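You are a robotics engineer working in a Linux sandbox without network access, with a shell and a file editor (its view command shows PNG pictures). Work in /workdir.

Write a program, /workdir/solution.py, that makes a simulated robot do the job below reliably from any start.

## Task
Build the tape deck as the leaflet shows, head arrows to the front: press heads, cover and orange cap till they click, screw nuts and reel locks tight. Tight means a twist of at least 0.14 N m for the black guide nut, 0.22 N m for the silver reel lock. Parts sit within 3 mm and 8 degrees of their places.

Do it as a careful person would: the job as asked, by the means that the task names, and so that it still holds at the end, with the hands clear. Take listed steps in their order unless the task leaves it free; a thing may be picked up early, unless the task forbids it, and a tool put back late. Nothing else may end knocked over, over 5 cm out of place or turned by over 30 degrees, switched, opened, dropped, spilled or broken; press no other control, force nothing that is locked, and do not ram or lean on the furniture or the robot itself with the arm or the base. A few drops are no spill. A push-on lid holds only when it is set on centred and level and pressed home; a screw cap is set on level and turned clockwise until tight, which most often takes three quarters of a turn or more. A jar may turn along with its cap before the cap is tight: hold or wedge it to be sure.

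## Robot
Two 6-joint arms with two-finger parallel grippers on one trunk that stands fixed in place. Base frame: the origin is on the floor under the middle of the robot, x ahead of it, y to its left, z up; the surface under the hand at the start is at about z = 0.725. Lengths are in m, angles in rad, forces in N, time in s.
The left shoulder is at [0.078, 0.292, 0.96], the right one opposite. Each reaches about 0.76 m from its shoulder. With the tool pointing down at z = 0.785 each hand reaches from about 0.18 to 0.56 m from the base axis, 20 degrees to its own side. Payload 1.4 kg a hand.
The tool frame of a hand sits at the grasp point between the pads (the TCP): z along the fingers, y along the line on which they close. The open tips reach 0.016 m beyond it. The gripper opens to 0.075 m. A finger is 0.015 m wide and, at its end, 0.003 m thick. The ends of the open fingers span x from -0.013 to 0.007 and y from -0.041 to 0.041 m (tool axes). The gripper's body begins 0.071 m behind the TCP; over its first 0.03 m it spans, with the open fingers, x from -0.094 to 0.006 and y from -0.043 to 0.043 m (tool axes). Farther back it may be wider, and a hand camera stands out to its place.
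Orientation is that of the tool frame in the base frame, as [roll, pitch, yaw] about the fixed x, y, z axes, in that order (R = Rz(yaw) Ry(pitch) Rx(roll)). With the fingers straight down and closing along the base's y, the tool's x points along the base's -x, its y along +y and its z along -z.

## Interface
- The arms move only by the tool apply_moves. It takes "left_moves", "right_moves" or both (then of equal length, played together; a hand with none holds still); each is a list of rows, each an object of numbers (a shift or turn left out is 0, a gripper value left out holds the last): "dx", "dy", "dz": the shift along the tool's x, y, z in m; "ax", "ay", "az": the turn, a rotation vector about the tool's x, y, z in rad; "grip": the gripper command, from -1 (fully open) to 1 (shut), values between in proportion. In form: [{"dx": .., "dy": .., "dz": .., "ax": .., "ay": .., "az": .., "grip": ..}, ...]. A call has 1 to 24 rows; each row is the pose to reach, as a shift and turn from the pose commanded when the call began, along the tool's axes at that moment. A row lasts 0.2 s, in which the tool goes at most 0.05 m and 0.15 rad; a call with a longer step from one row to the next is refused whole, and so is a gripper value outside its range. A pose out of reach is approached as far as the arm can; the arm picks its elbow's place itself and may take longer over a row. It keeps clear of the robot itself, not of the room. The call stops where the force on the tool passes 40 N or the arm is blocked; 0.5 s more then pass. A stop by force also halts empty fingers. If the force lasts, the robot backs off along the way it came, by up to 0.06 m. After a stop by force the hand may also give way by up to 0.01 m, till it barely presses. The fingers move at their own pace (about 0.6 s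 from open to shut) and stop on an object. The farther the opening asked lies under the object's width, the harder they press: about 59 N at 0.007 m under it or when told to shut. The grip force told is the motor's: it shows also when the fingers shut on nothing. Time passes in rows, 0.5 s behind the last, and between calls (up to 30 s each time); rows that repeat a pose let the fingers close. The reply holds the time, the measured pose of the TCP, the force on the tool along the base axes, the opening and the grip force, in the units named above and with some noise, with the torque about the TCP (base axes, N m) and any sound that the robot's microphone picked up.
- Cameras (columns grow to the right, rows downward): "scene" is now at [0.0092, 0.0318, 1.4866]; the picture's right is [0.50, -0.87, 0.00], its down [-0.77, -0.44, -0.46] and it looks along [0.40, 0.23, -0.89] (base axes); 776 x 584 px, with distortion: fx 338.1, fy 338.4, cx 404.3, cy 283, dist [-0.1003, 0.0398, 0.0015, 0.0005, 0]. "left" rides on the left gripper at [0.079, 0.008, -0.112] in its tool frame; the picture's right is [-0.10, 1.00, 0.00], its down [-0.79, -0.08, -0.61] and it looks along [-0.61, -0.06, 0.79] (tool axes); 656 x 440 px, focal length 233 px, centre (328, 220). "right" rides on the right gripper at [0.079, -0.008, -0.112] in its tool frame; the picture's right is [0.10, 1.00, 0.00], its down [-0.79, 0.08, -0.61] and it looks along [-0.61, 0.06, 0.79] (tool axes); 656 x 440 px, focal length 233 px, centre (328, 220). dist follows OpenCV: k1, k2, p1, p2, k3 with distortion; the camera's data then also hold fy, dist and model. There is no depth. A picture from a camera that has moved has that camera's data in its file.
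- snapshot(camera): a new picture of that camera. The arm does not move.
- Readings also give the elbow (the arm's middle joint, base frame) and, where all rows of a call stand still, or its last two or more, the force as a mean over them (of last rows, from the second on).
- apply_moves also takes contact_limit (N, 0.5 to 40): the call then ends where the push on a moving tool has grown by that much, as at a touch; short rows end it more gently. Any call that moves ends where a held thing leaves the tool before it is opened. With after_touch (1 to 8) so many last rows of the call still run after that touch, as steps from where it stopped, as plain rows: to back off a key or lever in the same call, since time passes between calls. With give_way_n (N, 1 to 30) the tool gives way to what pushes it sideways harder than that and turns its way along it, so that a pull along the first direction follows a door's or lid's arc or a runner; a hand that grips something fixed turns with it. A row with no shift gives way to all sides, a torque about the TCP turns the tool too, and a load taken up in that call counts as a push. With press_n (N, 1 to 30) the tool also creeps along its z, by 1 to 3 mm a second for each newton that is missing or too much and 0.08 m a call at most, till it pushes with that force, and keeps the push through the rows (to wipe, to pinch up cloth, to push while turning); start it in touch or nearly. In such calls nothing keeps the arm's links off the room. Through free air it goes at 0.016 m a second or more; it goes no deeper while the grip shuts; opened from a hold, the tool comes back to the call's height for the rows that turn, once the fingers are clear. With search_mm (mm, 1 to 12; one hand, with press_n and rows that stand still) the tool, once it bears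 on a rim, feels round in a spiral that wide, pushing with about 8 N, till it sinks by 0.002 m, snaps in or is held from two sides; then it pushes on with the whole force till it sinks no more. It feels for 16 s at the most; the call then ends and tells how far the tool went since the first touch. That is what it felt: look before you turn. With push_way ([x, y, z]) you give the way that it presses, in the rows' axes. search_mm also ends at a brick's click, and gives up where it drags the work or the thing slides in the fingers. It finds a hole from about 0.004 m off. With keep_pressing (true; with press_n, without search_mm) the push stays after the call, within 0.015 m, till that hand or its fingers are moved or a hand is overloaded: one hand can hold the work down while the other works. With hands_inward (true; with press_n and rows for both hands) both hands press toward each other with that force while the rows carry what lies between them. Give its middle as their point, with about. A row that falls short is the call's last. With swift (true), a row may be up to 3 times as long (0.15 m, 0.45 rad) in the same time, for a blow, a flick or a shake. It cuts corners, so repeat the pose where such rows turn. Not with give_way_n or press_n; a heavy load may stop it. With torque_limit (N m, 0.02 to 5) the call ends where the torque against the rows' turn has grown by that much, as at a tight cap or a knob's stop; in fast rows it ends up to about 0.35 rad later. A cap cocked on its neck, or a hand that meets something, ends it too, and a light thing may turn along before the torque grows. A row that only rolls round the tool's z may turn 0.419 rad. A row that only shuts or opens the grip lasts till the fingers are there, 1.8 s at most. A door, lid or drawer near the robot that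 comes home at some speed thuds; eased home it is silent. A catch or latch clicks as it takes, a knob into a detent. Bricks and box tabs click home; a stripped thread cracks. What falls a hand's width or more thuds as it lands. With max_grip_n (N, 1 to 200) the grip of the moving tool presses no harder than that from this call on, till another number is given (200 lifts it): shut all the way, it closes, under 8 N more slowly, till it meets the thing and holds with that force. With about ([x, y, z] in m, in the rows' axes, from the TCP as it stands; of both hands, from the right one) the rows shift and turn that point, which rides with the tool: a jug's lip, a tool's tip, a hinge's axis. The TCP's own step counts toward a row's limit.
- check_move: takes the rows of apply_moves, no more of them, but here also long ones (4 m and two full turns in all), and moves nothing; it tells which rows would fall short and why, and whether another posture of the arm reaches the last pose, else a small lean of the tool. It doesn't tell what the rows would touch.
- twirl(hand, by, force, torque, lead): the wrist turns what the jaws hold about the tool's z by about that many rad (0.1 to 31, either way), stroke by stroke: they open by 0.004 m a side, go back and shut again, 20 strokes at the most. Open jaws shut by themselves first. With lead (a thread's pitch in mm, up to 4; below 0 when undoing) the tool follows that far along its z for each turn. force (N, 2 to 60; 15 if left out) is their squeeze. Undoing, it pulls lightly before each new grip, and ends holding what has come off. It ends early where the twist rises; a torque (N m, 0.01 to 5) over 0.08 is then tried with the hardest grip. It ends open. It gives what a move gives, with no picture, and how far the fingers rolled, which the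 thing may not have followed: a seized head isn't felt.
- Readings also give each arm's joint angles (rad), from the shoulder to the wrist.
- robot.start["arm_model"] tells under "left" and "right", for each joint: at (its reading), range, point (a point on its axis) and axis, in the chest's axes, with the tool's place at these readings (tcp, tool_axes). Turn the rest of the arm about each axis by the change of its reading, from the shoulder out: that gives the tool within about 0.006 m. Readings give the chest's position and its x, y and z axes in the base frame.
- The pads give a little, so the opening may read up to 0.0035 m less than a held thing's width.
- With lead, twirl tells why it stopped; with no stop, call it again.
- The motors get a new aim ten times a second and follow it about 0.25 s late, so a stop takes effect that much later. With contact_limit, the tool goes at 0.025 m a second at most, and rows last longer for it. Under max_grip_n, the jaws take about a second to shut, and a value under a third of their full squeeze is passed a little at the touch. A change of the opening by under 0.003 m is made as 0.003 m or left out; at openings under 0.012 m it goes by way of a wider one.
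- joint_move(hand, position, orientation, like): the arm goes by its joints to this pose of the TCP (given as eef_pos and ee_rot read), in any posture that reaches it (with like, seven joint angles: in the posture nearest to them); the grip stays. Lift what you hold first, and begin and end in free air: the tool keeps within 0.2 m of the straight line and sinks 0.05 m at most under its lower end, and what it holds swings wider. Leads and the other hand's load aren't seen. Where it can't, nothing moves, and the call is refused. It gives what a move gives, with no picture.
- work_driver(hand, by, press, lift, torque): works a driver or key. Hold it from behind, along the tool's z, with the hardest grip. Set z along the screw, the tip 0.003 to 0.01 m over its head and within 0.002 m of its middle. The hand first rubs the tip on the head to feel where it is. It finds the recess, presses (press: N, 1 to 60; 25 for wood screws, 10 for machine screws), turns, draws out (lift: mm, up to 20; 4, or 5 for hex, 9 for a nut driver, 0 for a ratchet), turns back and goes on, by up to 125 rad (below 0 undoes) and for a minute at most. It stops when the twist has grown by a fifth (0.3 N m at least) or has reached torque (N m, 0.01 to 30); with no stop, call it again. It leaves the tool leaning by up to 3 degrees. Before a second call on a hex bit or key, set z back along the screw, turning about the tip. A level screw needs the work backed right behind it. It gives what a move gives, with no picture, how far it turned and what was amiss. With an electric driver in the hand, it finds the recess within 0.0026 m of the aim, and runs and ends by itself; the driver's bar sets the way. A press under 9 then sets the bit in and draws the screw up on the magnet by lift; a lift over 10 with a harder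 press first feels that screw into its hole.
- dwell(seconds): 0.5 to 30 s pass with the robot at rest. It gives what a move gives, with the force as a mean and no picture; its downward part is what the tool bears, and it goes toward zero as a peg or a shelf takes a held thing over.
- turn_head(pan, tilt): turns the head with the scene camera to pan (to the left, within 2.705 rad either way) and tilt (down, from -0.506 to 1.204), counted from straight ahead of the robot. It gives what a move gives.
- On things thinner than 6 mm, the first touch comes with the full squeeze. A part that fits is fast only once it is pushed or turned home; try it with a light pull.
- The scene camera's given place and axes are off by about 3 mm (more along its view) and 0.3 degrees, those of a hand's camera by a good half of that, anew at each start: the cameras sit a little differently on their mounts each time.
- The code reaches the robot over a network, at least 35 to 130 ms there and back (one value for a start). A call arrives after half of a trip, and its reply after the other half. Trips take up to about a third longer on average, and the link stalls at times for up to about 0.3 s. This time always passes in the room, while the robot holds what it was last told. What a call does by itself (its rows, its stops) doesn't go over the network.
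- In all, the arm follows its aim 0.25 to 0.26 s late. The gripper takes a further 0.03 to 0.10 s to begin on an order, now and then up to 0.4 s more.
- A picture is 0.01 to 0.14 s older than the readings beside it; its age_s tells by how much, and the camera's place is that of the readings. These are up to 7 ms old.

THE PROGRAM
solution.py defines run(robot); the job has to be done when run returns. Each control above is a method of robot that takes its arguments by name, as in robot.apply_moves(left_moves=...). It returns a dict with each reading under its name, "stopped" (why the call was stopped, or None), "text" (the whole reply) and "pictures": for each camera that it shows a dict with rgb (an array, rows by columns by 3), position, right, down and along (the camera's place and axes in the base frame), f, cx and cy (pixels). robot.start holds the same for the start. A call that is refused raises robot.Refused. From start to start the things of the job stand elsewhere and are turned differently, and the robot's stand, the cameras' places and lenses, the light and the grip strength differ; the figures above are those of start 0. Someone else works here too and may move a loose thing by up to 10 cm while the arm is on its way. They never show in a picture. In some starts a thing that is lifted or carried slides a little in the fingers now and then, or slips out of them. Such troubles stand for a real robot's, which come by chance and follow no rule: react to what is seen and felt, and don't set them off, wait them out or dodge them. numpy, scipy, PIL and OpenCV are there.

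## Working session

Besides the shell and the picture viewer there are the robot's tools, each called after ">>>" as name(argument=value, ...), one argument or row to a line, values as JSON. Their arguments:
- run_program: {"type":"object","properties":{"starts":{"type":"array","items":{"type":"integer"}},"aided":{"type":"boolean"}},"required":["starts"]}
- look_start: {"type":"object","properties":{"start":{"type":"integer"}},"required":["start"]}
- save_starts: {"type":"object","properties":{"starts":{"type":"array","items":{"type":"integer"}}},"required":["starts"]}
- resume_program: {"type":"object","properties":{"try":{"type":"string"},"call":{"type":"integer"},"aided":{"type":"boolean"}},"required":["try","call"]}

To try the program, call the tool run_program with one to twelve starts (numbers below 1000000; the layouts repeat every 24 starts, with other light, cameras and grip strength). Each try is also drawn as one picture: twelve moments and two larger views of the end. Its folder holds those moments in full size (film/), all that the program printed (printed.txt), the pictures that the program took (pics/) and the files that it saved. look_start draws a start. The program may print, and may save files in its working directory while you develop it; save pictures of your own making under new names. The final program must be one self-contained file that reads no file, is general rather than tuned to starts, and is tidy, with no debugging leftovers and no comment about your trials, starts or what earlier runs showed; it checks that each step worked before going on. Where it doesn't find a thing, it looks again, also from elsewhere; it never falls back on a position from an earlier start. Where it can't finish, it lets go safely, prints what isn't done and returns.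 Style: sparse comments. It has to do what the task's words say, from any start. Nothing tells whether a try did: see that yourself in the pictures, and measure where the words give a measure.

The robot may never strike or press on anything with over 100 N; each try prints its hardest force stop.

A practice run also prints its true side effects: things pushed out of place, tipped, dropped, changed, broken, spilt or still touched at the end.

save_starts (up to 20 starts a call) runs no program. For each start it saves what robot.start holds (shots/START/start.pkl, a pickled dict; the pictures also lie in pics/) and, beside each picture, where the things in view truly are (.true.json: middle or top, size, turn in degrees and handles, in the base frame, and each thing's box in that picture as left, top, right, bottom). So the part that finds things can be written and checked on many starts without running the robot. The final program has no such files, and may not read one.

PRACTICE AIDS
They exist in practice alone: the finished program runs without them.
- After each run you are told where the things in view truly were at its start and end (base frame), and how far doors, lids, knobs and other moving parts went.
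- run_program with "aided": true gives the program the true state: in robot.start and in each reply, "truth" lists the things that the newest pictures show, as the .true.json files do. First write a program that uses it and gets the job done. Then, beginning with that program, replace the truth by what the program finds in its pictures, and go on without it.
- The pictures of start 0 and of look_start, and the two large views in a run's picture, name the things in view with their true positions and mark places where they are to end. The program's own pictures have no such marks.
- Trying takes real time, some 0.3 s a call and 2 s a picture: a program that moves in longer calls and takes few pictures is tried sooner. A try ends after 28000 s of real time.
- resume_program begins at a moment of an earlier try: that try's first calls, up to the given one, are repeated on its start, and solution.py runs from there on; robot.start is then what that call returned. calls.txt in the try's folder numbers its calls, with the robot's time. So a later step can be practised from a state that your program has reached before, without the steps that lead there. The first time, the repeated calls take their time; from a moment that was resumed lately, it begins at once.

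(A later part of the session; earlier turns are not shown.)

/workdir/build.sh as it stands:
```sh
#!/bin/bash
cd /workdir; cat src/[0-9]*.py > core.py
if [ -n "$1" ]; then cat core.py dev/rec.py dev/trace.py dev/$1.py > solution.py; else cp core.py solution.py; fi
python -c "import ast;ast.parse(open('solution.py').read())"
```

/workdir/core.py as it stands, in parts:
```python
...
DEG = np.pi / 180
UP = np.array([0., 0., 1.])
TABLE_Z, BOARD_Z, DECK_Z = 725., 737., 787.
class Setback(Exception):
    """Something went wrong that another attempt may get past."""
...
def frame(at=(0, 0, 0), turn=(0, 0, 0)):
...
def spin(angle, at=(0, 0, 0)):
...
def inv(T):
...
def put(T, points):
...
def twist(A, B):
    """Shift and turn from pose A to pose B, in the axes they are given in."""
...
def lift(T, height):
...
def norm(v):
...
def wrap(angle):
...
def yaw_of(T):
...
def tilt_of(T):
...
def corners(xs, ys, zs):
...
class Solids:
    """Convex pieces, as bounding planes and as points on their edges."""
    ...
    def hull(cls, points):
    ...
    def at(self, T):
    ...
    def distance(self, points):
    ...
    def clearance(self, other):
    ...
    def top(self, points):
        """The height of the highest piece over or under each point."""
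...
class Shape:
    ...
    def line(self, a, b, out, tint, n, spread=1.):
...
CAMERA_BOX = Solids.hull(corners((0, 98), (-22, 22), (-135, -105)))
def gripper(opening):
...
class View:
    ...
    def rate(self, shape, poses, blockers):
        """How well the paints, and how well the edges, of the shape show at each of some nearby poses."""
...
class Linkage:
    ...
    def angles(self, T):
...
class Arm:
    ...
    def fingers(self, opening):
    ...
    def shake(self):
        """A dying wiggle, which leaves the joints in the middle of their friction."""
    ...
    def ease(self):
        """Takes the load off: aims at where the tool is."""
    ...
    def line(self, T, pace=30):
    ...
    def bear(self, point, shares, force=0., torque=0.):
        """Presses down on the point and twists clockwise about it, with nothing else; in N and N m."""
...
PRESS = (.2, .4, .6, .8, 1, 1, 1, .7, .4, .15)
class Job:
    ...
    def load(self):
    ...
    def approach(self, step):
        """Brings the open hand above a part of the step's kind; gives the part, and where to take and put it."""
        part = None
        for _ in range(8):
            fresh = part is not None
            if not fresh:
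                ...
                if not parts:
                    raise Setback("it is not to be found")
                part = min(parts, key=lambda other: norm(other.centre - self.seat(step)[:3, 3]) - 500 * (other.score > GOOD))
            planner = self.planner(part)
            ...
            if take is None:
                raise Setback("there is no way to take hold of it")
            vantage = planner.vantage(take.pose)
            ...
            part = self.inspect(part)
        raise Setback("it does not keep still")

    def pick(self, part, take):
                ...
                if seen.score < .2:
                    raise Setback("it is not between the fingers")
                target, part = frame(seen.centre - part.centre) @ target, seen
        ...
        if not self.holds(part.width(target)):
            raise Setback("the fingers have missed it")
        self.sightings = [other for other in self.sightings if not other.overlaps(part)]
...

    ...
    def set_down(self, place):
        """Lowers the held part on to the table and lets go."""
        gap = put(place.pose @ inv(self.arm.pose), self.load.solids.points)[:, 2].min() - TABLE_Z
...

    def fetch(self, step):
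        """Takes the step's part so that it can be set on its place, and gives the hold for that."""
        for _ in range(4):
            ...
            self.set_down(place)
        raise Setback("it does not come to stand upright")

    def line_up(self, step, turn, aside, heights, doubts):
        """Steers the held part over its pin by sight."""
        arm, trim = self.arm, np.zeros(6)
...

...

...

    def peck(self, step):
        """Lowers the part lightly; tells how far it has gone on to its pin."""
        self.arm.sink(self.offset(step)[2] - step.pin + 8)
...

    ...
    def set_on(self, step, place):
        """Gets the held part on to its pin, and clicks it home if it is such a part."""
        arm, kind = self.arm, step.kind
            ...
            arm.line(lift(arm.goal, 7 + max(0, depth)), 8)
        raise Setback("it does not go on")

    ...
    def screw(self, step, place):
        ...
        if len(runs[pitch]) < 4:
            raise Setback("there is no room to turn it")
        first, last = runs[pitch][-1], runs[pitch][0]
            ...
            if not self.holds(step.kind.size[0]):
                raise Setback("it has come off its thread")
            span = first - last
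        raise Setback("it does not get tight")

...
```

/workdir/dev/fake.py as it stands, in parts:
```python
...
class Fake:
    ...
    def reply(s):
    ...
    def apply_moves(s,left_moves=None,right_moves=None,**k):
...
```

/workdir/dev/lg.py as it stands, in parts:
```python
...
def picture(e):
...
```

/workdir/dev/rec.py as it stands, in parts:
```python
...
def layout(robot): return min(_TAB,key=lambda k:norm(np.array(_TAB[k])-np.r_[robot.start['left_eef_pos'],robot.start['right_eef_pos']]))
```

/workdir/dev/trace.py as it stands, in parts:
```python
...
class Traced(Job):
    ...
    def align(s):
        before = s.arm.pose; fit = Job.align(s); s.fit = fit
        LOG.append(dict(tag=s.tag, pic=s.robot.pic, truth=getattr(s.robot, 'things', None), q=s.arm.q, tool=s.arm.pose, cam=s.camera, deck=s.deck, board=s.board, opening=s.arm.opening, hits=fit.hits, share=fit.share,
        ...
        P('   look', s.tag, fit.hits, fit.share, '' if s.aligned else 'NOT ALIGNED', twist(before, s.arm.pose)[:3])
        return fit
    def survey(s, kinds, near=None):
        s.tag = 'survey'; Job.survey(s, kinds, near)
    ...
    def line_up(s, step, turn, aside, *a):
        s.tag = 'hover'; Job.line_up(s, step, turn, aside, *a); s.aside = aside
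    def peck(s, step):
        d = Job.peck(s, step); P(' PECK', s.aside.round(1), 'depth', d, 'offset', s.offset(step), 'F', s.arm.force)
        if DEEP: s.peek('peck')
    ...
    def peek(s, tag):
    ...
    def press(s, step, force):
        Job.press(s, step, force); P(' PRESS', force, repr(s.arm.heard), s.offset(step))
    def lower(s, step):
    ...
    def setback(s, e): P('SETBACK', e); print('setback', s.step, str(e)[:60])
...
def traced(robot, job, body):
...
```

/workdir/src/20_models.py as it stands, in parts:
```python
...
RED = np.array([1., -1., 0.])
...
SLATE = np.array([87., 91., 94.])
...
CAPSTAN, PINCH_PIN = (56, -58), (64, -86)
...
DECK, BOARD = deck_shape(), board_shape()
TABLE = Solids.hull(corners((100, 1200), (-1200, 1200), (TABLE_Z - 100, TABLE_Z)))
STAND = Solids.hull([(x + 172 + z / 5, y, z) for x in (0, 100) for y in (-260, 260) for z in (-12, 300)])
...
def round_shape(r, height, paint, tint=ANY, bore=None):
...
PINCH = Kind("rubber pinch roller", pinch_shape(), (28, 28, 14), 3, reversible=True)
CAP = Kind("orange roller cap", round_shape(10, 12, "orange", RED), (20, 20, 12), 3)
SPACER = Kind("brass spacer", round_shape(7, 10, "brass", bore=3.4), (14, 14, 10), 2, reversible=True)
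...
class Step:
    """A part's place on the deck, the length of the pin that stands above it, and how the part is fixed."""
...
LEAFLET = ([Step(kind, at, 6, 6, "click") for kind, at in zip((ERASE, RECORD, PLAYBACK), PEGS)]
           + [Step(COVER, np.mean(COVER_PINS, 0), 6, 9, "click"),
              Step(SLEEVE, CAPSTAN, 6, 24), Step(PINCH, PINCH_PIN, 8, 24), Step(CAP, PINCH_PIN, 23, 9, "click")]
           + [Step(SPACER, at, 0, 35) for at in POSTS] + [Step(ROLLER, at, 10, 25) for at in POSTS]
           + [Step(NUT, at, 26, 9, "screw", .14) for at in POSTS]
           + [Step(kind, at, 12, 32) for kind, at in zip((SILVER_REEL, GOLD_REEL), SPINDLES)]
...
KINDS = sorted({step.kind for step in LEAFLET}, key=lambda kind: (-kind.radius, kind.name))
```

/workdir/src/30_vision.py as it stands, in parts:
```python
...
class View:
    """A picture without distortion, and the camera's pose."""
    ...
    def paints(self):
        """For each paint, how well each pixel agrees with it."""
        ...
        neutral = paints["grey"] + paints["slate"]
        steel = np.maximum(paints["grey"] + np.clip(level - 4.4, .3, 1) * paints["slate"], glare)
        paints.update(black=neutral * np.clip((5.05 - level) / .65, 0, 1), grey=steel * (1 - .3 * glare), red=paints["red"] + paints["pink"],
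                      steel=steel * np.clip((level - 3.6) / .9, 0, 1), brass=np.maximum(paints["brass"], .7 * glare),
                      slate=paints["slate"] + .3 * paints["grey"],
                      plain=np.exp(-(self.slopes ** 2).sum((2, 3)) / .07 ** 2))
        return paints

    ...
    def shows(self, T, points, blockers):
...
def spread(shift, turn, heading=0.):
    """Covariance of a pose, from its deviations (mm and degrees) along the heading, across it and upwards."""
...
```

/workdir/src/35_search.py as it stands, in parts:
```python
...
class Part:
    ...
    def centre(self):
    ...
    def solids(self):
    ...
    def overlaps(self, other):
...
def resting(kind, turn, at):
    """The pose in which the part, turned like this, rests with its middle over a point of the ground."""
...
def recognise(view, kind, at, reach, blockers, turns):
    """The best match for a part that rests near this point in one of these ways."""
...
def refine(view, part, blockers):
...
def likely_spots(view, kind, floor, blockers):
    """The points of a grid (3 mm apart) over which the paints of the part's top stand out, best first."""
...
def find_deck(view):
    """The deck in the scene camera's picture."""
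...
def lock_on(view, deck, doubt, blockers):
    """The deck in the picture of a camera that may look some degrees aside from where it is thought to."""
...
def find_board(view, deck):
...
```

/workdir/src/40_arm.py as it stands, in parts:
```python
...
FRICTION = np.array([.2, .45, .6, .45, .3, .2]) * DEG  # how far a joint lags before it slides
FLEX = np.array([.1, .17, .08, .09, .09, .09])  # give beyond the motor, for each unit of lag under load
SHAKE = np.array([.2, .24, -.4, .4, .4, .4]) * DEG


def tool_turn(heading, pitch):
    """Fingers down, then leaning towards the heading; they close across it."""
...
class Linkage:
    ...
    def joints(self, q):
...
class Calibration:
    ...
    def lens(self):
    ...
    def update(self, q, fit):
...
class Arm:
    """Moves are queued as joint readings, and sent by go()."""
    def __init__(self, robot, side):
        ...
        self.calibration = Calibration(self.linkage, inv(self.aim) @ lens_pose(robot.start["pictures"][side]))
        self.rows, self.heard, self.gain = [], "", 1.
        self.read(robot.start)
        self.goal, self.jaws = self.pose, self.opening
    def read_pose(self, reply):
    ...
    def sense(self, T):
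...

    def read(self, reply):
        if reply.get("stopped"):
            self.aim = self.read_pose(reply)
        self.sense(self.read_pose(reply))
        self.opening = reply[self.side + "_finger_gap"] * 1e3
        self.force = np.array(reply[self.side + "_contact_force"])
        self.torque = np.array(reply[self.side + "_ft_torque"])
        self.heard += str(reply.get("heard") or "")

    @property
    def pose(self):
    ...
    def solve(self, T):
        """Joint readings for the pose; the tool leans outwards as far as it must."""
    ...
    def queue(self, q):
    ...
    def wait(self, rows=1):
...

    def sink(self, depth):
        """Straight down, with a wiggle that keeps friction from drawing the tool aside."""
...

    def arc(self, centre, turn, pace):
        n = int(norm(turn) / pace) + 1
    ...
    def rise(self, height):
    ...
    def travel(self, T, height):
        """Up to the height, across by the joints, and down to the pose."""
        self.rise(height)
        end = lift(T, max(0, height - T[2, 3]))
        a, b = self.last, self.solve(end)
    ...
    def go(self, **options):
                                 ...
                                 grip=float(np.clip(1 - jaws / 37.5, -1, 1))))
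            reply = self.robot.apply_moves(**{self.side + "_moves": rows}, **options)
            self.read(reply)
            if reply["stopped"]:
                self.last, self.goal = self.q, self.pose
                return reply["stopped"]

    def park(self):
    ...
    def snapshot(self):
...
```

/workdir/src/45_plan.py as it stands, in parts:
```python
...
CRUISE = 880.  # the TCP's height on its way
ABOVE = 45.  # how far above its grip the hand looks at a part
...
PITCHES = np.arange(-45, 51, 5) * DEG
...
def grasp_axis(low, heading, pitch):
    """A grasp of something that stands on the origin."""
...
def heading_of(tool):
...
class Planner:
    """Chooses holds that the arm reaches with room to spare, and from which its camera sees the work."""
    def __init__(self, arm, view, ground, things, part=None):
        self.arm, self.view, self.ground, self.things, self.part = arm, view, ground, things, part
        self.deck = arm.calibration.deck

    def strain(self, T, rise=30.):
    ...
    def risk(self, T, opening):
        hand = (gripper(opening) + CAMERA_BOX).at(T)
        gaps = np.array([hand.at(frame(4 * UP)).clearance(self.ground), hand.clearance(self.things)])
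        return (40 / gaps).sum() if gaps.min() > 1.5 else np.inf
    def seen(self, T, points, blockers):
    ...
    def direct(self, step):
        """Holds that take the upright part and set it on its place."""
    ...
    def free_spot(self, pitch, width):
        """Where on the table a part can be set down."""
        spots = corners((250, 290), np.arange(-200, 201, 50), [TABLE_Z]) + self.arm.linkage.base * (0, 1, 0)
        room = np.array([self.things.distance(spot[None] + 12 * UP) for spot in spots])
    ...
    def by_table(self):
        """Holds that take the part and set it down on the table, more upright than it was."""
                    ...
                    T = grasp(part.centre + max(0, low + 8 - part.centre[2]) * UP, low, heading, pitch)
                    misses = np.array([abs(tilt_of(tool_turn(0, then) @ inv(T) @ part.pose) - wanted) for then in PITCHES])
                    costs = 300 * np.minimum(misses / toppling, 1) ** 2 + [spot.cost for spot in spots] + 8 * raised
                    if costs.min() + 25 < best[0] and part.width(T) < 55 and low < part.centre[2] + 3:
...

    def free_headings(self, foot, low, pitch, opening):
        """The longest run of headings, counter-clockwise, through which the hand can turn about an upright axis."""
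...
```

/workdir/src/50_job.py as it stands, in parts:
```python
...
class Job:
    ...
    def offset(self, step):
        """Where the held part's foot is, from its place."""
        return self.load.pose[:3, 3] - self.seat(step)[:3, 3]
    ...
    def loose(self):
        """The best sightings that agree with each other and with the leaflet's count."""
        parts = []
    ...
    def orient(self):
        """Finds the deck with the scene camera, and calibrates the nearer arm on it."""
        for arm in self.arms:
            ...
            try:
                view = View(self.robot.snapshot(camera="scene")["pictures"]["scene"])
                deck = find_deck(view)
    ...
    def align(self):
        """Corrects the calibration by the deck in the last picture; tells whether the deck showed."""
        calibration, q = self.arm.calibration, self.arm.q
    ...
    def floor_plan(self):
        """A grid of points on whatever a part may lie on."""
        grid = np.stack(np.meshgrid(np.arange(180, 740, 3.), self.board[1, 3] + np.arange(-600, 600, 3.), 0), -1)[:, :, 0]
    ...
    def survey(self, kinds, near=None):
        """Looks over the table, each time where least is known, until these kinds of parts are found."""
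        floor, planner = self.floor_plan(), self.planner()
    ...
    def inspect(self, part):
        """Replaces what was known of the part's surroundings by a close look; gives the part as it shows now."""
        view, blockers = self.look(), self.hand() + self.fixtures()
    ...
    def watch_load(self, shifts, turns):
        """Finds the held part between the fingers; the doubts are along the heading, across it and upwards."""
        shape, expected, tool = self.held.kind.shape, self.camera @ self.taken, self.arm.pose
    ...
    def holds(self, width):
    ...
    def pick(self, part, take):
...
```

View /workdir/v/a.png

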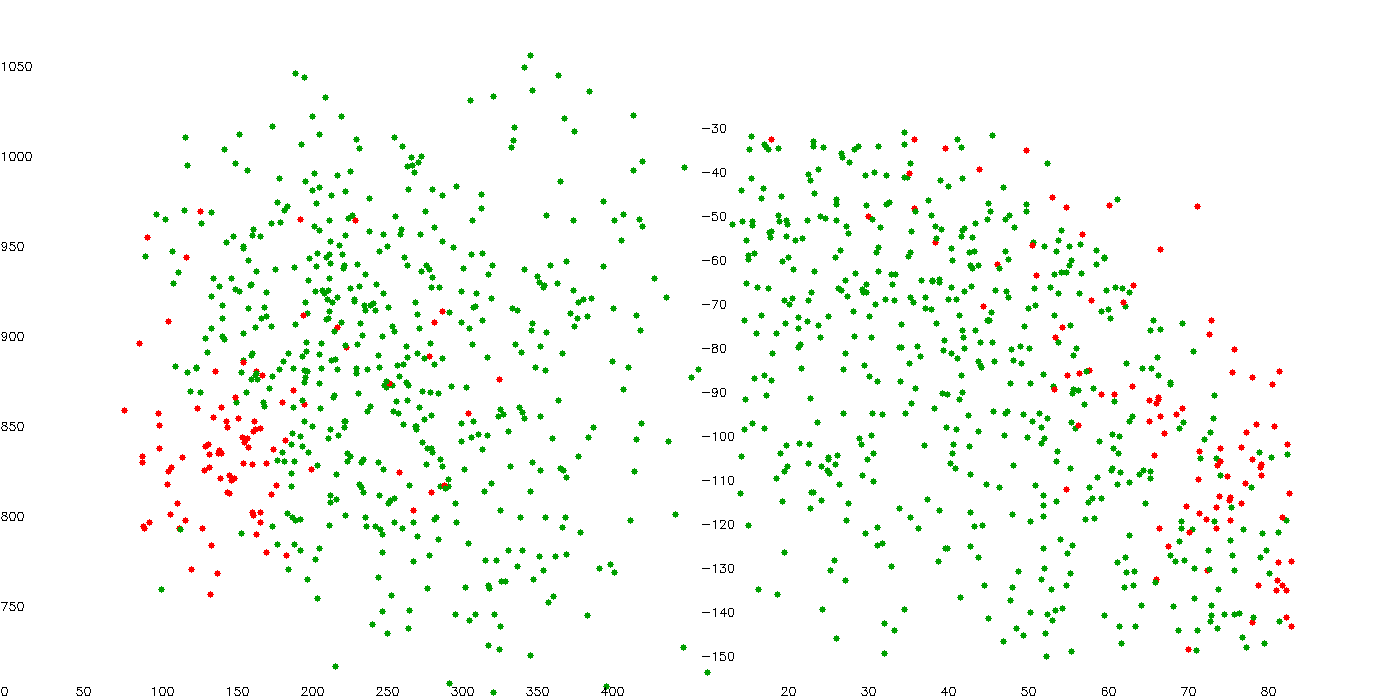

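```bash
cd /workdir && cat > /tmp/p2.py <<'E'
import pickle,sys;sys.path.insert(0,'/workdir')
from core import *
np.set_printoptions(suppress=True,precision=0,linewidth=200)
O=pickle.load(open('runs/012_start2/probe.pkl','rb'))
H=gripper(75)+CAMERA_BOX
P=[put(T,H.points) for q,T,r in O]; bad=np.array(['body' in r for q,T,r in O])
res=[]
for X in range(100,260,10):
  for Z in range(780,1000,15):
    for Y in (450,500,550,900):
      pred=np.array([((p[:,0]<X)&(p[:,2]<Z)&(p[:,1]<Y)).any() for p in P]); res.append(((bad&~pred).sum()*3+(pred&~bad).sum(),(bad&~pred).sum(),(pred&~bad).sum(),X,Z,Y))
for r in sorted(res)[:6]: print(r)
_,_,_,X,Z,Y=sorted(res)[0]
for (q,T,r),p,b in zip(O,P,bad):
    if b and not ((p[:,0]<X)&(p[:,2]<Z)&(p[:,1]<Y)).any(): print(q/DEG,T[:3,3],p[p[:,0].argmin()],r[75:110])
E
python /tmp/p2.py
```

```text
(np.int64(34), np.int64(5), np.int64(19), 160, 855, 450)
(np.int64(37), np.int64(5), np.int64(22), 160, 855, 500)
(np.int64(38), np.int64(5), np.int64(23), 160, 855, 550)
(np.int64(39), np.int64(5), np.int64(24), 160, 855, 900)
(np.int64(40), np.int64(4), np.int64(28), 160, 870, 450)
(np.int64(43), np.int64(4), np.int64(31), 160, 870, 500)
[-42. -12.  51. -34. -10. -68.] [184. 203. 868.] [114. 153. 934.] dy; short by 0.014 m and 0.07 rad; 
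[-49.  29.  37. -47.   9. -18.] [212. 182. 781.] [161. 151. 826.] dy; short by 0.009 m and 0.035 rad;
[-41. -17.  56. -47.   8.  19.] [190. 198. 861.] [ 66. 211. 974.] dy; short by 0.016 m and 0.035 rad;
[ 30.  29.  36. -39.  13.  41.] [203. 391. 790.] [160. 400. 795.] dy; short by 0.003 m and 0.017 rad;
[ 36. -17.  58. -53.  -1.   6.] [207. 398. 854.] [ 97. 335. 964.] dy; short by 0.017 m and 0.017 rad;
```

```bash
cd /workdir && python - <<'E'
import re
def sub(f,a,b,n=1):
    s=open(f).read(); assert a in s,(f,a); open(f,'w').write(s.replace(a,b,n))
m='src/20_models.py'
sub(m,'round_shape(10, 12, "orange", RED), (20, 20, 12), 3)','round_shape(9.6, 10, "orange", RED), (19, 19, 10), 2.5)')
sub(m,'Step(PINCH, PINCH_PIN, 8, 24), Step(CAP, PINCH_PIN, 23, 9, "click")','Step(PINCH, PINCH_PIN, 10, 22), Step(CAP, PINCH_PIN, 24, 8, "click")')
sub(m,'STAND = ','BODY = Solids.hull(corners((0, 170), (-470, 470), (600, 870))) + Solids.hull(corners((0, 125), (-470, 470), (870, 1100)))\nSTAND = ')
v='src/30_vision.py'
sub(v,'''        steel = np.maximum(paints["grey"] + np.clip(level - 4.4, .3, 1) * paints["slate"], glare)
        paints.update(black=neutral * np.clip((5.05 - level) / .65, 0, 1), grey=steel * (1 - .3 * glare), red=paints["red"] + paints["pink"],
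                      steel=steel * np.clip((level - 3.6) / .9, 0, 1), brass=np.maximum(paints["brass"], .7 * glare),
                      slate=paints["slate"] + .3 * paints["grey"],
''','''        steel = np.maximum(paints["grey"] + np.clip(level - 4, .7, 1) * paints["slate"], glare)
        paints.update(black=neutral * np.clip((5.05 - level) / .65, 0, 1), grey=steel * (1 - .3 * glare),
                      steel=steel * np.clip((level - 3.5) / .9, 0, 1), brass=np.maximum(paints["brass"], .7 * glare),
                      slate=paints["slate"] + .3 * paints["grey"], red=paints["red"] + paints["pink"],
''')
a='src/40_arm.py'
sub(a,'''SHAKE = np.array([.2, .24, -.4, .4, .4, .4]) * DEG
''','''SHAKE = np.array([.2, .24, -.4, .4, .4, .4]) * DEG
RUN_UP = 2 * FRICTION + np.array([.35, .6, .6, .6, .5, .5]) * DEG
''')
sub(a,'''        self.rows, self.heard, self.gain = [], "", 1.
''','''        self.rows, self.heard, self.gain, self.lead = [], "", 1., None
''')
sub(a,'''    def read(self, reply):
        if reply.get("stopped"):
            self.aim = self.read_pose(reply)
        self.sense(self.read_pose(reply))
''','''    def read(self, reply):
        """Takes in a reply; tells why its move ended early, if it did."""
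        stopped = reply.get("stopped") or next((key for key in reply if "out of reach" in key), None)
        if stopped:
            self.aim = self.read_pose(reply)
        self.sense(self.read_pose(reply))
''')
sub(a,'''        self.heard += str(reply.get("heard") or "")
''','''        self.heard += str(reply.get("heard") or "")
        return stopped
''')
s=open(a).read()
i=s.index('    def sink(self, depth):'); j=s.index('    def arc(')
s=s[:i]+'''    def glide(self, T):
        """Comes down to the pose with a run-up, so that each joint lags as it did before and as it will further down."""
        q = self.solve(T)
        way = q - self.solve(lift(T, -8))
        way = np.where(way < -1e-6, -1, 1) * np.maximum(np.abs(way), RUN_UP)
        if self.lead is None:
            self.lead = -np.sign(way) * FRICTION
        for share in (1, 1, .6, .3, .1, 0, 0):
            self.queue(q + self.lead + share * way)
        self.goal = T

    def learn(self):
        """After a glide through free air: notes how far the aim has to lead the joints."""
        self.goal, self.lead = self.pose, self.last - self.q

    def sink(self, depth, pace):
        """Goes on straight down after a glide."""
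        for step in np.linspace(0, depth, int(abs(depth) / pace) + 2)[1:]:
            self.queue(self.solve(lift(self.goal, -step)) + self.lead)
        self.goal = lift(self.goal, -depth)
        self.wait()

'''+s[j:]
s=s.replace('''        self.rise(height)
        end = lift''','''        self.lead = None
        self.rise(height)
        end = lift''')
s=s.replace('''            reply = self.robot.apply_moves(**{self.side + "_moves": rows}, **options)
            self.read(reply)
            if reply["stopped"]:
                self.last, self.goal = self.q, self.pose
                return reply["stopped"]
''','''            stopped = self.read(self.robot.apply_moves(**{self.side + "_moves": rows}, **options))
            if stopped:
                self.last, self.goal = self.q, self.pose
                return stopped
''')
open(a,'w').write(s)
p='src/45_plan.py'
sub(p,'''        self.deck = arm.calibration.deck
''','''        self.deck, self.slack = arm.calibration.deck, 0
''')
sub(p,'hand.clearance(self.things)])','hand.clearance(self.things) + self.slack])')
sub(p,'corners((250, 290), np.arange(-200, 201, 50), [TABLE_Z])','corners((270, 300), np.arange(-200, 201, 50), [TABLE_Z])')
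sub(p,'''    def free_headings(''','''    def holds(self, step):
        """Where to take the part, where to put it, and whether that is its place; None if there is no way."""
        for self.slack in (0, 3, 6):
            take, place = self.direct(step) if self.part.upright else (None, None)
            if take:
                return take, place, True
            take, place = self.by_table()
            if take:
                return take, place, False

    def free_headings(''')
E
cat > src/50_look.py <<'E'

# ---------------------------------------------------------------- what is where

GOOD = .45  # the score from which a part counts as recognised


class Workplace:
    """Keeps track of the deck, the loose parts and the part in the hand."""

    def __init__(self, robot):
        self.robot = robot
        self.arms = [Arm(robot, side) for side in ("left", "right")]
        self.arm = self.board = self.view = None
        self.todo, self.done = list(LEAFLET), []
        self.sightings, self.mistakes = [], []
        self.held = None  # the part in the fingers, in the camera's frame
        self.taken = None  # its pose when that was last known well
        self.lost = {}  # where parts of a kind have left the fingers

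    @property
    def deck(self):
        return self.arm.calibration.deck

    @property
    def camera(self):
        return self.arm.calibration.camera(self.arm.q)

    @property
    def load(self):
        return Part(self.held.kind, self.camera @ self.held.pose)

    def seat(self, step):
        return self.deck @ step.seat

    def offset(self, step):
        """Where the held part's foot is, from its place."""
        return self.load.pose[:3, 3] - self.seat(step)[:3, 3]

    def built(self):
        return sum((step.kind.shape.solids.at(self.seat(step)) for step in self.done), Solids())

    def hand(self):
        return gripper(self.arm.opening).at(self.arm.pose)

    def fixtures(self):
        return DECK.solids.at(self.deck) + self.built() + STAND.at(self.board) + BODY

    def ground(self):
        return TABLE + BOARD.solids.at(self.board)

    def needed(self, kind):
        return sum(step.kind is kind for step in self.todo) - bool(self.held and self.held.kind is kind)

    def loose(self):
        """The best sightings that agree with each other and with the leaflet's count."""
        parts = []
        for part in sorted(self.sightings, key=lambda part: -part.merit):
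            if (sum(other.kind is part.kind for other in parts) < self.needed(part.kind)
                    and not any(part.overlaps(other) for other in parts)):
                parts.append(part)
        return parts

    def missing(self, kinds):
        found = [part.kind for part in self.loose() if part.score > GOOD]
        return [kind for kind in kinds if found.count(kind) < self.needed(kind)]

    def forget(self, part):
        self.sightings = [other for other in self.sightings if not other.overlaps(part)]

    def planner(self, part=None):
        others = [other.solids for other in self.loose() if part is None or not other.overlaps(part)]
        return Planner(self.arm, self.view, self.ground(), sum(others, self.fixtures()), part)

    def go(self, **options):
        stopped = self.arm.go(**options)
        if stopped:
            raise Setback(stopped)

    def orient(self):
        """Finds the deck with the scene camera, and calibrates the nearer arm on it."""
        for arm in self.arms:
            arm.park()
            arm.go()
        for pan in (.5, 0, -.5, None):
            try:
                view = View(self.robot.snapshot(camera="scene")["pictures"]["scene"])
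                deck = find_deck(view)
                board = find_board(view, deck)
                break
            except Setback:
                if pan is None:
                    raise
                self.robot.turn_head(pan=pan, tilt=1.)
        arm = self.arm = self.arm or self.arms[int(deck[1, 3] < 0)]
        self.board = spin(yaw_of(board), (*board[:2, 3], BOARD_Z))
        arm.calibration.deck = spin(yaw_of(deck), (*deck[:2, 3], DECK_Z))
        arm.calibration.forget()
        for k, (shift, heading) in enumerate([((-90, 0, 175), 0), ((-80, 60, 115), -50), ((-80, -60, 115), 50)]):
            arm.travel(frame(self.deck[:3, 3] + shift) @ tool_turn(heading * DEG, 10 * DEG), CRUISE)
            arm.wait(2)
            self.go()
            self.view = arm.snapshot()
            if k == 0:
                arm.calibration.update(arm.q, lock_on(self.view, self.deck, arm.calibration.doubt(arm.q), self.hand()))
                arm.calibration.forget()
                self.view.pose = self.camera
            if not self.align():
                raise Setback("the hand's camera does not find the deck")
            if k == 0:
                slate = DECK.faces["slate"][:, :3]
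                slate = slate[self.view.shows(self.deck, slate, self.hand() + self.built())]
                arm.gain = SLATE / np.median(self.view.pick(self.view.rgb, self.deck, slate), axis=0)

    def align(self):
        """Corrects the calibration by the deck in the last picture; tells whether the deck showed."""
        calibration, q = self.arm.calibration, self.arm.q
        blockers = self.hand() + self.built() + (self.load.solids if self.held else Solids())
        doubt = calibration.doubt(q)
        fit = self.fit = self.view.fit(DECK, self.deck, doubt, blockers)
        surprise = twist(self.deck, fit.pose)
        if fit.hits < 40 or fit.share < .6 or surprise @ np.linalg.solve(doubt, surprise) > 40:
            return False
        calibration.update(q, fit)
        self.view.pose = self.camera
        return True

    def look(self):
        self.go()
        self.view = self.arm.snapshot()
        return self.align()

    def floor_plan(self):
        """A grid of points on whatever a part may lie on."""
        xs, ys = np.arange(180, 740, 3.), self.board[1, 3] + np.arange(-600, 600, 3.)
        grid = np.stack(np.meshgrid(xs, ys, 0), -1)[:, :, 0]
        tops = (self.ground() + DECK.solids.at(self.deck) + self.built()).top(grid.reshape(-1, 3))
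        grid[..., 2] = tops.reshape(grid.shape[:2])
        return grid

    def scan(self, view, blockers, floor, kinds, fallen=False):
        for kind in kinds:
            turns = kind.fallen if fallen else kind.standing
            spots = likely_spots(view, kind, floor, blockers) if turns else []
            spots = [spot for spot in spots if spot[2] < BOARD_Z + 5 or kind in self.lost]
            for spot in spots[:5 if kind.turns else 9]:
                part = recognise(view, kind, spot, max(12 if fallen else 7, kind.size[0] / 5), blockers, turns)
                part.score *= .6 ** sum(other.kind is kind and other.overlaps(part) for other in self.mistakes)
                if part.score > .25 and blockers.distance(part.centre[None]) > 3:
                    self.sightings.append(part)

    def survey(self, kinds, near=None):
        """Looks over the table, each time where least is known, until these kinds of parts are found."""
        floor, planner = self.floor_plan(), self.planner()
        cells = floor[::8, ::8].reshape(-1, 3) + 8 * UP
        unknown = np.exp(-(norm(cells - self.board[:3, 3]) / 480) ** 4) * (1 + (cells[:, 2] > BOARD_Z))
        if near is not None:
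            unknown = .2 * unknown + np.exp(-(norm((cells - near)[:, :2]) / 130) ** 2)
        unknown *= (cells[:, 2] < DECK_Z) | any(kind in self.lost for kind in kinds)
        lookouts = list(planner.lookouts(self.board[:3, 3]))
        covers = np.array([planner.seen(T, cells, gripper(self.arm.opening).at(T) + self.fixtures())
                           * np.clip((400 - norm(cells - put(T, self.arm.calibration.lens()[:3, 3]))) / 80, 0, .9)
                           for T in lookouts])
        views = []
        for count in range(1, 15):
            k = (covers @ unknown).argmax()
            unknown = unknown * (1 - covers[k])
            covers[k] = 0
            self.arm.travel(lookouts[k], CRUISE)
            self.arm.wait(2)
            self.look()
            views.append((self.view, self.hand() + self.fixtures()))
            self.scan(*views[-1], floor, [kind for kind in KINDS if self.needed(kind)])
            while views and (near is not None or count >= 6):
                self.scan(*views.pop(), floor, self.missing(kinds), fallen=True)
            if not self.missing(kinds):
                break

    def inspect(self, part):
        """Replaces what was known of the part's surroundings by a close look; gives the part as it shows now."""
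        self.look()
        view, blockers = self.view, self.hand() + self.fixtures()
        blockers = sum((other.solids for other in self.loose() if not other.overlaps(part)), blockers)
        self.forget(part)
        spot = np.array([*part.centre[:2], part.solids.points[:, 2].min()])
        guesses = [recognise(view, kind, spot, 8, blockers, kind.standing) for kind in KINDS if self.needed(kind)]
        if not part.upright or max(guess.score for guess in guesses if guess.kind is part.kind) < .55:
            guesses.append(recognise(view, part.kind, spot, 10, blockers, part.kind.fallen))
            guesses[-1].score *= .85
        self.sightings += [guess for guess in guesses if guess.score > .3]
        for other in self.loose():
            if other.kind is part.kind and other.overlaps(part):
                return other
        self.mistakes.append(part)
        self.scan(view, blockers, self.floor_plan(), [part.kind])

    def watch_load(self, shifts):
        """Finds the held part between the fingers; the doubts are along the heading, across it and upwards."""
        kind, blockers = self.held.kind, self.hand() + self.fixtures()
        turns = (.5, 2, 3) if kind.turns else (.5, 1, .01) if self.load.upright else (.5, 2, 2)
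        doubt, guesses = spread(shifts, turns, heading_of(self.arm.pose)), []
        for slide in (0, 4.5, -4.5, -9):
            pose = self.view.fit(kind.shape, lift(self.camera @ self.taken, slide), doubt, blockers, (4, 3, 2, 2)).pose
            score = self.view.score(kind.shape, pose[None], blockers)[0]
            guesses.append(Part(kind, inv(self.camera) @ pose, score / (1.5 if slide else 1)))
        self.held = max(guesses, key=lambda guess: guess.score)

    def sitting(self, step):
        """The step's part as it shows on its pin in the last picture."""
        blockers, kind = self.hand() + self.built(), step.kind
        poses = np.array([self.seat(step) @ spin(turn, (0, 0, height))
                          for height in np.arange(0, step.pin) for turn in kind.turns or [0]])
        pose = poses[self.view.score(kind.shape, poses, blockers).argmax()]
        doubt = spread((.4, .4, 2), (.5, .5, 2 if kind.turns else .01))
        pose = self.view.fit(kind.shape, pose, doubt, blockers, (3, 2)).pose
        return Part(kind, pose, self.view.score(kind.shape, pose[None], blockers)[0])
E
git -C /workdir status >/dev/null 2>&1 || true; cp src/50_job.py dev/old_job.py; rm src/50_job.py; grep -n "reversible and" src/35_search.py
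```

```text
8:        if kind.reversible and tilt_of(pose) > np.pi / 2:
```

```bash
cd /workdir && python - <<'E'
def sub(f,a,b,n=1):
    s=open(f).read(); assert a in s,(f,a); open(f,'w').write(s.replace(a,b,n))
sub('src/35_search.py','''        if kind.reversible and tilt_of(pose) > np.pi / 2:
            self.pose = pose @ frame(2 * kind.middle, (np.pi, 0, 0))
''','')
sub('src/45_plan.py','''                    misses = np.array([abs(tilt_of(tool_turn(0, then) @ inv(T) @ part.pose) - wanted) for then in PITCHES])
''','''                    tilts = np.array([tilt_of(tool_turn(0, then) @ inv(T) @ part.pose) for then in PITCHES])
                    misses = np.minimum(tilts, np.pi - tilts) if part.kind.reversible else np.abs(tilts - wanted)
''')
E
cat > src/60_job.py <<'E'


# ---------------------------------------------------------------- the job

PECKS = [(0, 0), (0, 0), (1.2, 0), (-1.2, 0), (0, 1.2), (0, -1.2), (0, 0), (2.4, 0), (-2.4, 0)]
HOVER = 6.  # how far over its pin a part is lined up
SPARE_TORQUE = .2  # the joints' friction shows in the torque reading, so that has to pass the leaflet's by this much


class Job(Workplace):
    def holds(self, width):
        return -4.5 < self.arm.opening - width < 2

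    def choose(self, step):
        if not any(part.kind is step.kind for part in self.loose()):
            self.survey([step.kind], self.lost.get(step.kind, self.arm.pose[:3, 3]))
        parts = [part for part in self.loose() if part.kind is step.kind]
        if not parts:
            raise Setback("it is not to be found")
        return min(parts, key=lambda part: norm(part.centre - self.seat(step)[:3, 3]) - 500 * (part.score > GOOD))

    def approach(self, step):
        """Brings the open hand above a part of the step's kind; gives the part, and where to take and put it."""
        part = None
        for _ in range(8):
            fresh, part = part is not None, part or self.choose(step)
            planner = self.planner(part)
            plan = planner.holds(step)
            if not plan:
                self.forget(part)
                self.mistakes.append(part)
                raise Setback("there is no way to take hold of it")
            vantage = planner.vantage(plan[0].pose)
            way = twist(self.arm.pose, vantage)
            if fresh and norm(way[:3]) < 20 and norm(way[3:]) < .4:
                return part, *plan
            self.arm.jaws = plan[0].opening
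            self.arm.travel(vantage, CRUISE)
            self.arm.glide(vantage)
            self.go()
            self.arm.learn()
            part = self.inspect(part)
        raise Setback("it does not keep still")

    def pick(self, part, take):
        arm, kind, target = self.arm, part.kind, take.pose
        arm.jaws = take.opening
        arm.line(lift(target, ABOVE))
        for _ in range(3):
            arm.glide(lift(target, 24))
            self.go()
            arm.learn()
            arm.glide(lift(target, 24))
            arm.sink(24, 6)
            self.look()
            blockers = self.hand() + self.fixtures()
            if self.view.shows(np.eye(4), part.centre[None], self.fixtures()).all():
                seen = refine(self.view, part, blockers)
                if self.view.rate(kind.shape, seen.pose[None], blockers)[1][0] < .3:
                    raise Setback("it is not between the fingers")
                target, part = frame(seen.centre - part.centre) @ target, seen
            if (np.abs(twist(arm.pose, target)[:3] @ spin(heading_of(target))[:3, :3]) < (2.2, 3, 1.6)).all():
                break
            arm.line(lift(arm.goal, 24), 8)
        arm.fingers(0)
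        self.go(max_grip_n=200)
        if not self.holds(part.width(target)):
            raise Setback("the fingers have missed it")
        self.forget(part)
        centred = frame(-put(inv(arm.pose), part.centre)[1] * arm.pose[:3, 1]) @ part.pose
        self.held = Part(kind, inv(self.camera) @ centred)
        self.taken = self.held.pose
        self.look()
        self.watch_load((1.5, .6, .7))
        self.taken = self.held.pose
        arm.line(lift(arm.goal, 25), 10)

    def release(self, opening):
        arm, self.held = self.arm, None
        arm.ease()
        arm.fingers(opening)
        arm.line(lift(arm.goal, ABOVE), 10)
        arm.wait(2)
        self.go()

    def set_down(self, place):
        """Lowers the held part on to the table and lets go."""
        arm = self.arm
        gap = put(place.pose @ inv(arm.pose), self.load.solids.points)[:, 2].min() - TABLE_Z
        arm.travel(lift(place.pose, 20), CRUISE)
        arm.glide(lift(place.pose, 20))
        arm.sink(23 + min(gap, 1.5), 4)
        self.go()
        part = self.load
        self.release(place.opening)
        self.inspect(Part(part.kind, resting(part.kind, np.eye(4), np.array([*part.centre[:2], TABLE_Z]))))

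    def fetch(self, step):
        """Takes the step's part so that it can be set on its place, and gives the hold for that."""
        for _ in range(5):
            part, take, place, direct = self.approach(step)
            self.pick(part, take)
            if direct:
                return place
            self.set_down(place)
        raise Setback("it does not come to stand upright")

    def line_up(self, step, turn, aside, shifts):
        """Steers the held part over its pin by sight."""
        arm, reach = self.arm, step.kind.radius if step.kind.turns else 0

        def wanted():
            return frame(aside) @ self.seat(step) @ spin(turn, (0, 0, step.pin + HOVER))

        for _ in range(6):
            arm.glide(wanted() @ inv(self.load.pose) @ arm.pose)
            self.look()
            arm.learn()
            self.watch_load(shifts)
            miss = twist(self.load.pose, wanted())
            if norm(miss[:2]) + reach * abs(miss[5]) < .5 and miss[2] < 3:
                break

    def peck(self, step, depth):
        """Lowers the part lightly; tells how far it has gone on to its pin."""
        self.arm.sink(self.offset(step)[2] - step.pin + depth, 2.5)
        self.go()
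        return step.pin - self.offset(step)[2]

    def press(self, step, forces):
        """Presses harder and harder; tells whether the part has clicked home."""
        arm, borne = self.arm, 0
        arm.heard = ""
        for force in forces:
            arm.bear(self.load.centre, [*np.linspace(borne / force, 1, 4)[1:], 1], force=force)
            self.go()
            borne = force
            if "snap" in arm.heard:
                break
        arm.bear(self.load.centre, (.7, .4, .15), force=borne)
        self.go()
        return "snap" in arm.heard

    def set_on(self, step, place):
        """Gets the held part on to its pin, and clicks it home if it is such a part."""
        arm, kind = self.arm, step.kind
        turn = yaw_of(inv(self.seat(step)) @ place.pose @ inv(arm.pose) @ self.load.pose)
        if kind.turns:
            turn = min(kind.turns, key=lambda other: abs(wrap(other - turn)))
        for _ in range(2):
            arm.travel(lift(self.seat(step) @ spin(turn), 58 - step.seat[2, 3]) @ inv(self.load.pose) @ arm.pose, CRUISE)
            arm.wait(2)
            if self.look():
                break
            self.orient()
        shifts = (.6, .4, 1.)
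        self.watch_load(shifts)
        arm.line(lift(arm.goal, step.pin + HOVER + 8 - self.offset(step)[2]), 12)
        for k, aside in enumerate([(0, 5)] * (step.fixing == "screw") + PECKS):
            aside = put(spin(heading_of(arm.pose)), (*aside, 0))
            self.line_up(step, turn, aside, shifts)
            depth = self.peck(step, 7 if step.fixing else 14)
            if step.fixing is None and depth > 6 or step.fixing == "screw" and k and depth > 1:
                return
            rested = inv(self.camera) @ lift(self.load.pose, depth)
            if step.fixing == "click":
                if (k or depth > 1.5 or abs(depth) < 1) and self.press(step, (14, 20, 26, 32)[:4 if depth > 1.5 or k > 5 else 2]):
                    return
            if abs(depth) < 6 and not (k and step.fixing == "screw"):
                self.held.pose, self.taken, shifts = rested, rested, (1.5, .5, .15)
            arm.ease()
            arm.line(lift(arm.goal, step.pin + HOVER + 4 - self.offset(step)[2]), 8)
        raise Setback("it does not go on")

    def lower(self, step):
        self.arm.sink(self.arm.goal[2, 3] - self.arm.pose[2, 3] + self.offset(step)[2] + 4, 5)
        self.go()
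        if self.offset(step)[2] > 3:
            self.press(step, [8])

    def tighten(self, step, foot):
        """Twists the part slowly; tells whether it has come to bear well over the leaflet's torque."""
        arm, torque = self.arm, step.torque + SPARE_TORQUE
        for _ in range(12):
            before = heading_of(arm.pose)
            arm.bear(foot, (.7, 1, 1), force=1, torque=torque)
            self.go(max_grip_n=200)
            if wrap(before - heading_of(arm.pose)) < .6 * DEG:
                if arm.torque[2] > step.torque + SPARE_TORQUE:
                    return True
                torque += .06
        return False

    def screw(self, step):
        arm, planner, width = self.arm, self.planner(), step.kind.size[0]
        foot, opening = self.seat(step)[:3, 3], width + 22
        runs = {pitch: planner.free_headings(foot, 4, pitch, opening) for pitch in PITCHES[PITCHES >= 0]}
        pitch = max(runs, key=lambda pitch: min(len(runs[pitch]), 20) - 6 * pitch)
        if len(runs[pitch]) < 4:
            raise Setback("there is no room to turn it")
        run = runs[pitch][max(0, len(runs[pitch]) - 20) // 2:][:20]
        first, last = run[-1], run[0]
        own = planner.free_headings(foot, step.kind.tips + 4, np.arccos(-arm.pose[2, 2]), width)
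        span = np.clip(wrap(heading_of(arm.pose) - own[0] - 2) + 2, 0, 3.3) if own else 0
        self.held = None
        for _ in range(int(11 * 2 * np.pi / (first - last))):
            arm.arc(foot, -span * UP, .14)
            stopped = arm.go(torque_limit=.12, max_grip_n=25)
            self.stroked(step, stopped)
            if (stopped or arm.torque[2] > .2) and self.holds(width) and self.tighten(step, foot):
                return
            arm.ease()
            arm.fingers(opening)
            heading = last + wrap(heading_of(arm.goal) - last - 2) + 2
            arm.line(frame(foot) @ grasp_axis(4, heading, pitch), 8)
            arm.arc(foot, (first - heading) * UP, .28)
            self.go(swift=True)
            arm.shake()
            self.go()
            arm.fingers(0)
            self.go()
            if not self.holds(width):
                raise Setback("it has come off its thread")
            arm.goal, span = lift(arm.goal, -3), first - last
        raise Setback("it does not get tight")

    def stroked(self, step, stopped):
        pass

    def mount(self, step):
        place = self.fetch(step)
        self.set_on(step, place)
        if step.fixing == "screw":
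            self.screw(step)
        elif step.fixing is None:
            self.lower(step)
        self.release(place.opening)
        self.look()
        self.sitting(step)

    def recover(self):
        """Gets the hand clear; what it still holds goes on the table."""
        arm = self.arm
        arm.rows = []
        if self.held and self.holds(self.load.width(arm.pose)):
            arm.ease()
            self.set_down(self.planner().free_spot(np.arccos(-arm.pose[2, 2]), arm.opening))
        else:
            if self.held:
                self.lost[self.held.kind] = self.load.centre
            self.release(max(arm.jaws, 40))
E
python - <<'E'
def sub(f,a,b,n=1):
    s=open(f).read(); assert a in s,(f,a); open(f,'w').write(s.replace(a,b,n))
t='/workdir/dev/trace.py'
sub(t,'''before = s.arm.pose; fit = Job.align(s); s.fit = fit''','''before = s.arm.pose; s.aligned = Job.align(s); fit = s.fit''')
sub(t,'''        return fit
''','''        return s.aligned
''')
sub(t,'''s.tag = 'hover'; Job.line_up(s, step, turn, aside, *a); s.aside = aside''','''s.tag = 'hover'; Job.line_up(s, step, turn, aside, *a); s.aside = aside; P('  lead', s.arm.lead / DEG)
    def set_on(s, *a): s.tag = 'hover'; return Job.set_on(s, *a)
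    def release(s, *a): s.tag = 'after'; return Job.release(s, *a)''')
sub(t,'''    def peck(s, step):
        d = Job.peck(s, step);''','''    def peck(s, step, depth):
        d = Job.peck(s, step, depth);''')
sub(t,'''        Job.press(s, step, force); P(' PRESS', force, repr(s.arm.heard), s.offset(step))''','''        n = len(s.robot.calls); r = Job.press(s, step, force); P(' PRESS', force, [c[3]['left_contact_force'][2] for c in s.robot.calls[n:]], repr(s.arm.heard), s.offset(step)); return r''')
E
cat > dev/e4.py <<'E'

DEEP = True
class J(Traced):
    def tighten(s, step, foot):
        arm = s.arm; arm.heard = ''; n = len(s.robot.calls); h = heading_of(arm.pose)
        r = Job.tighten(s, step, foot)
        P('  TIGHTEN', r, wrap(h - heading_of(arm.pose)) / DEG, [c[3]['left_ft_torque'][2] for c in s.robot.calls[n:]])
        if r:
            s.peek('tight')
            for torque in np.arange(.5, 2.6, .2):
                arm.bear(foot, (1, 1), force=1, torque=torque); s.go()
                P('  twist', torque, wrap(h - heading_of(arm.pose)) / DEG, arm.torque, arm.force, (arm.last - arm.linkage.angles(arm.read_pose(s.robot.calls[-1][3]))).round(3), arm.heard)
                if arm.heard: break
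            s.peek('over')
        return r
def run(robot):
    def body(job):
        lay = layout(robot); P('layout', lay)
        first = {7: [0, 1, 2, 3], 12: [4, 5, 6], 0: [8, 10, 12], 1: [14, 16], 3: [4, 2, 5, 6], 2: [7, 9, 1], 6: [8, 10, 1], 11: [7, 8, 0, 1], 22: [7, 8, 9, 10]}[lay]
        job.orient(); job.survey(KINDS)
        for i in first:
            step = LEAFLET[i]
            for attempt in range(2):
                try: job.mount(step); break
                except Setback as e: job.setback(e); job.recover()
            job.todo.remove(step); job.done.append(step)
        job.arm.park(); job.go()
    traced(robot, J, body)
E
./build.sh e4
```

```text
(no output)
```

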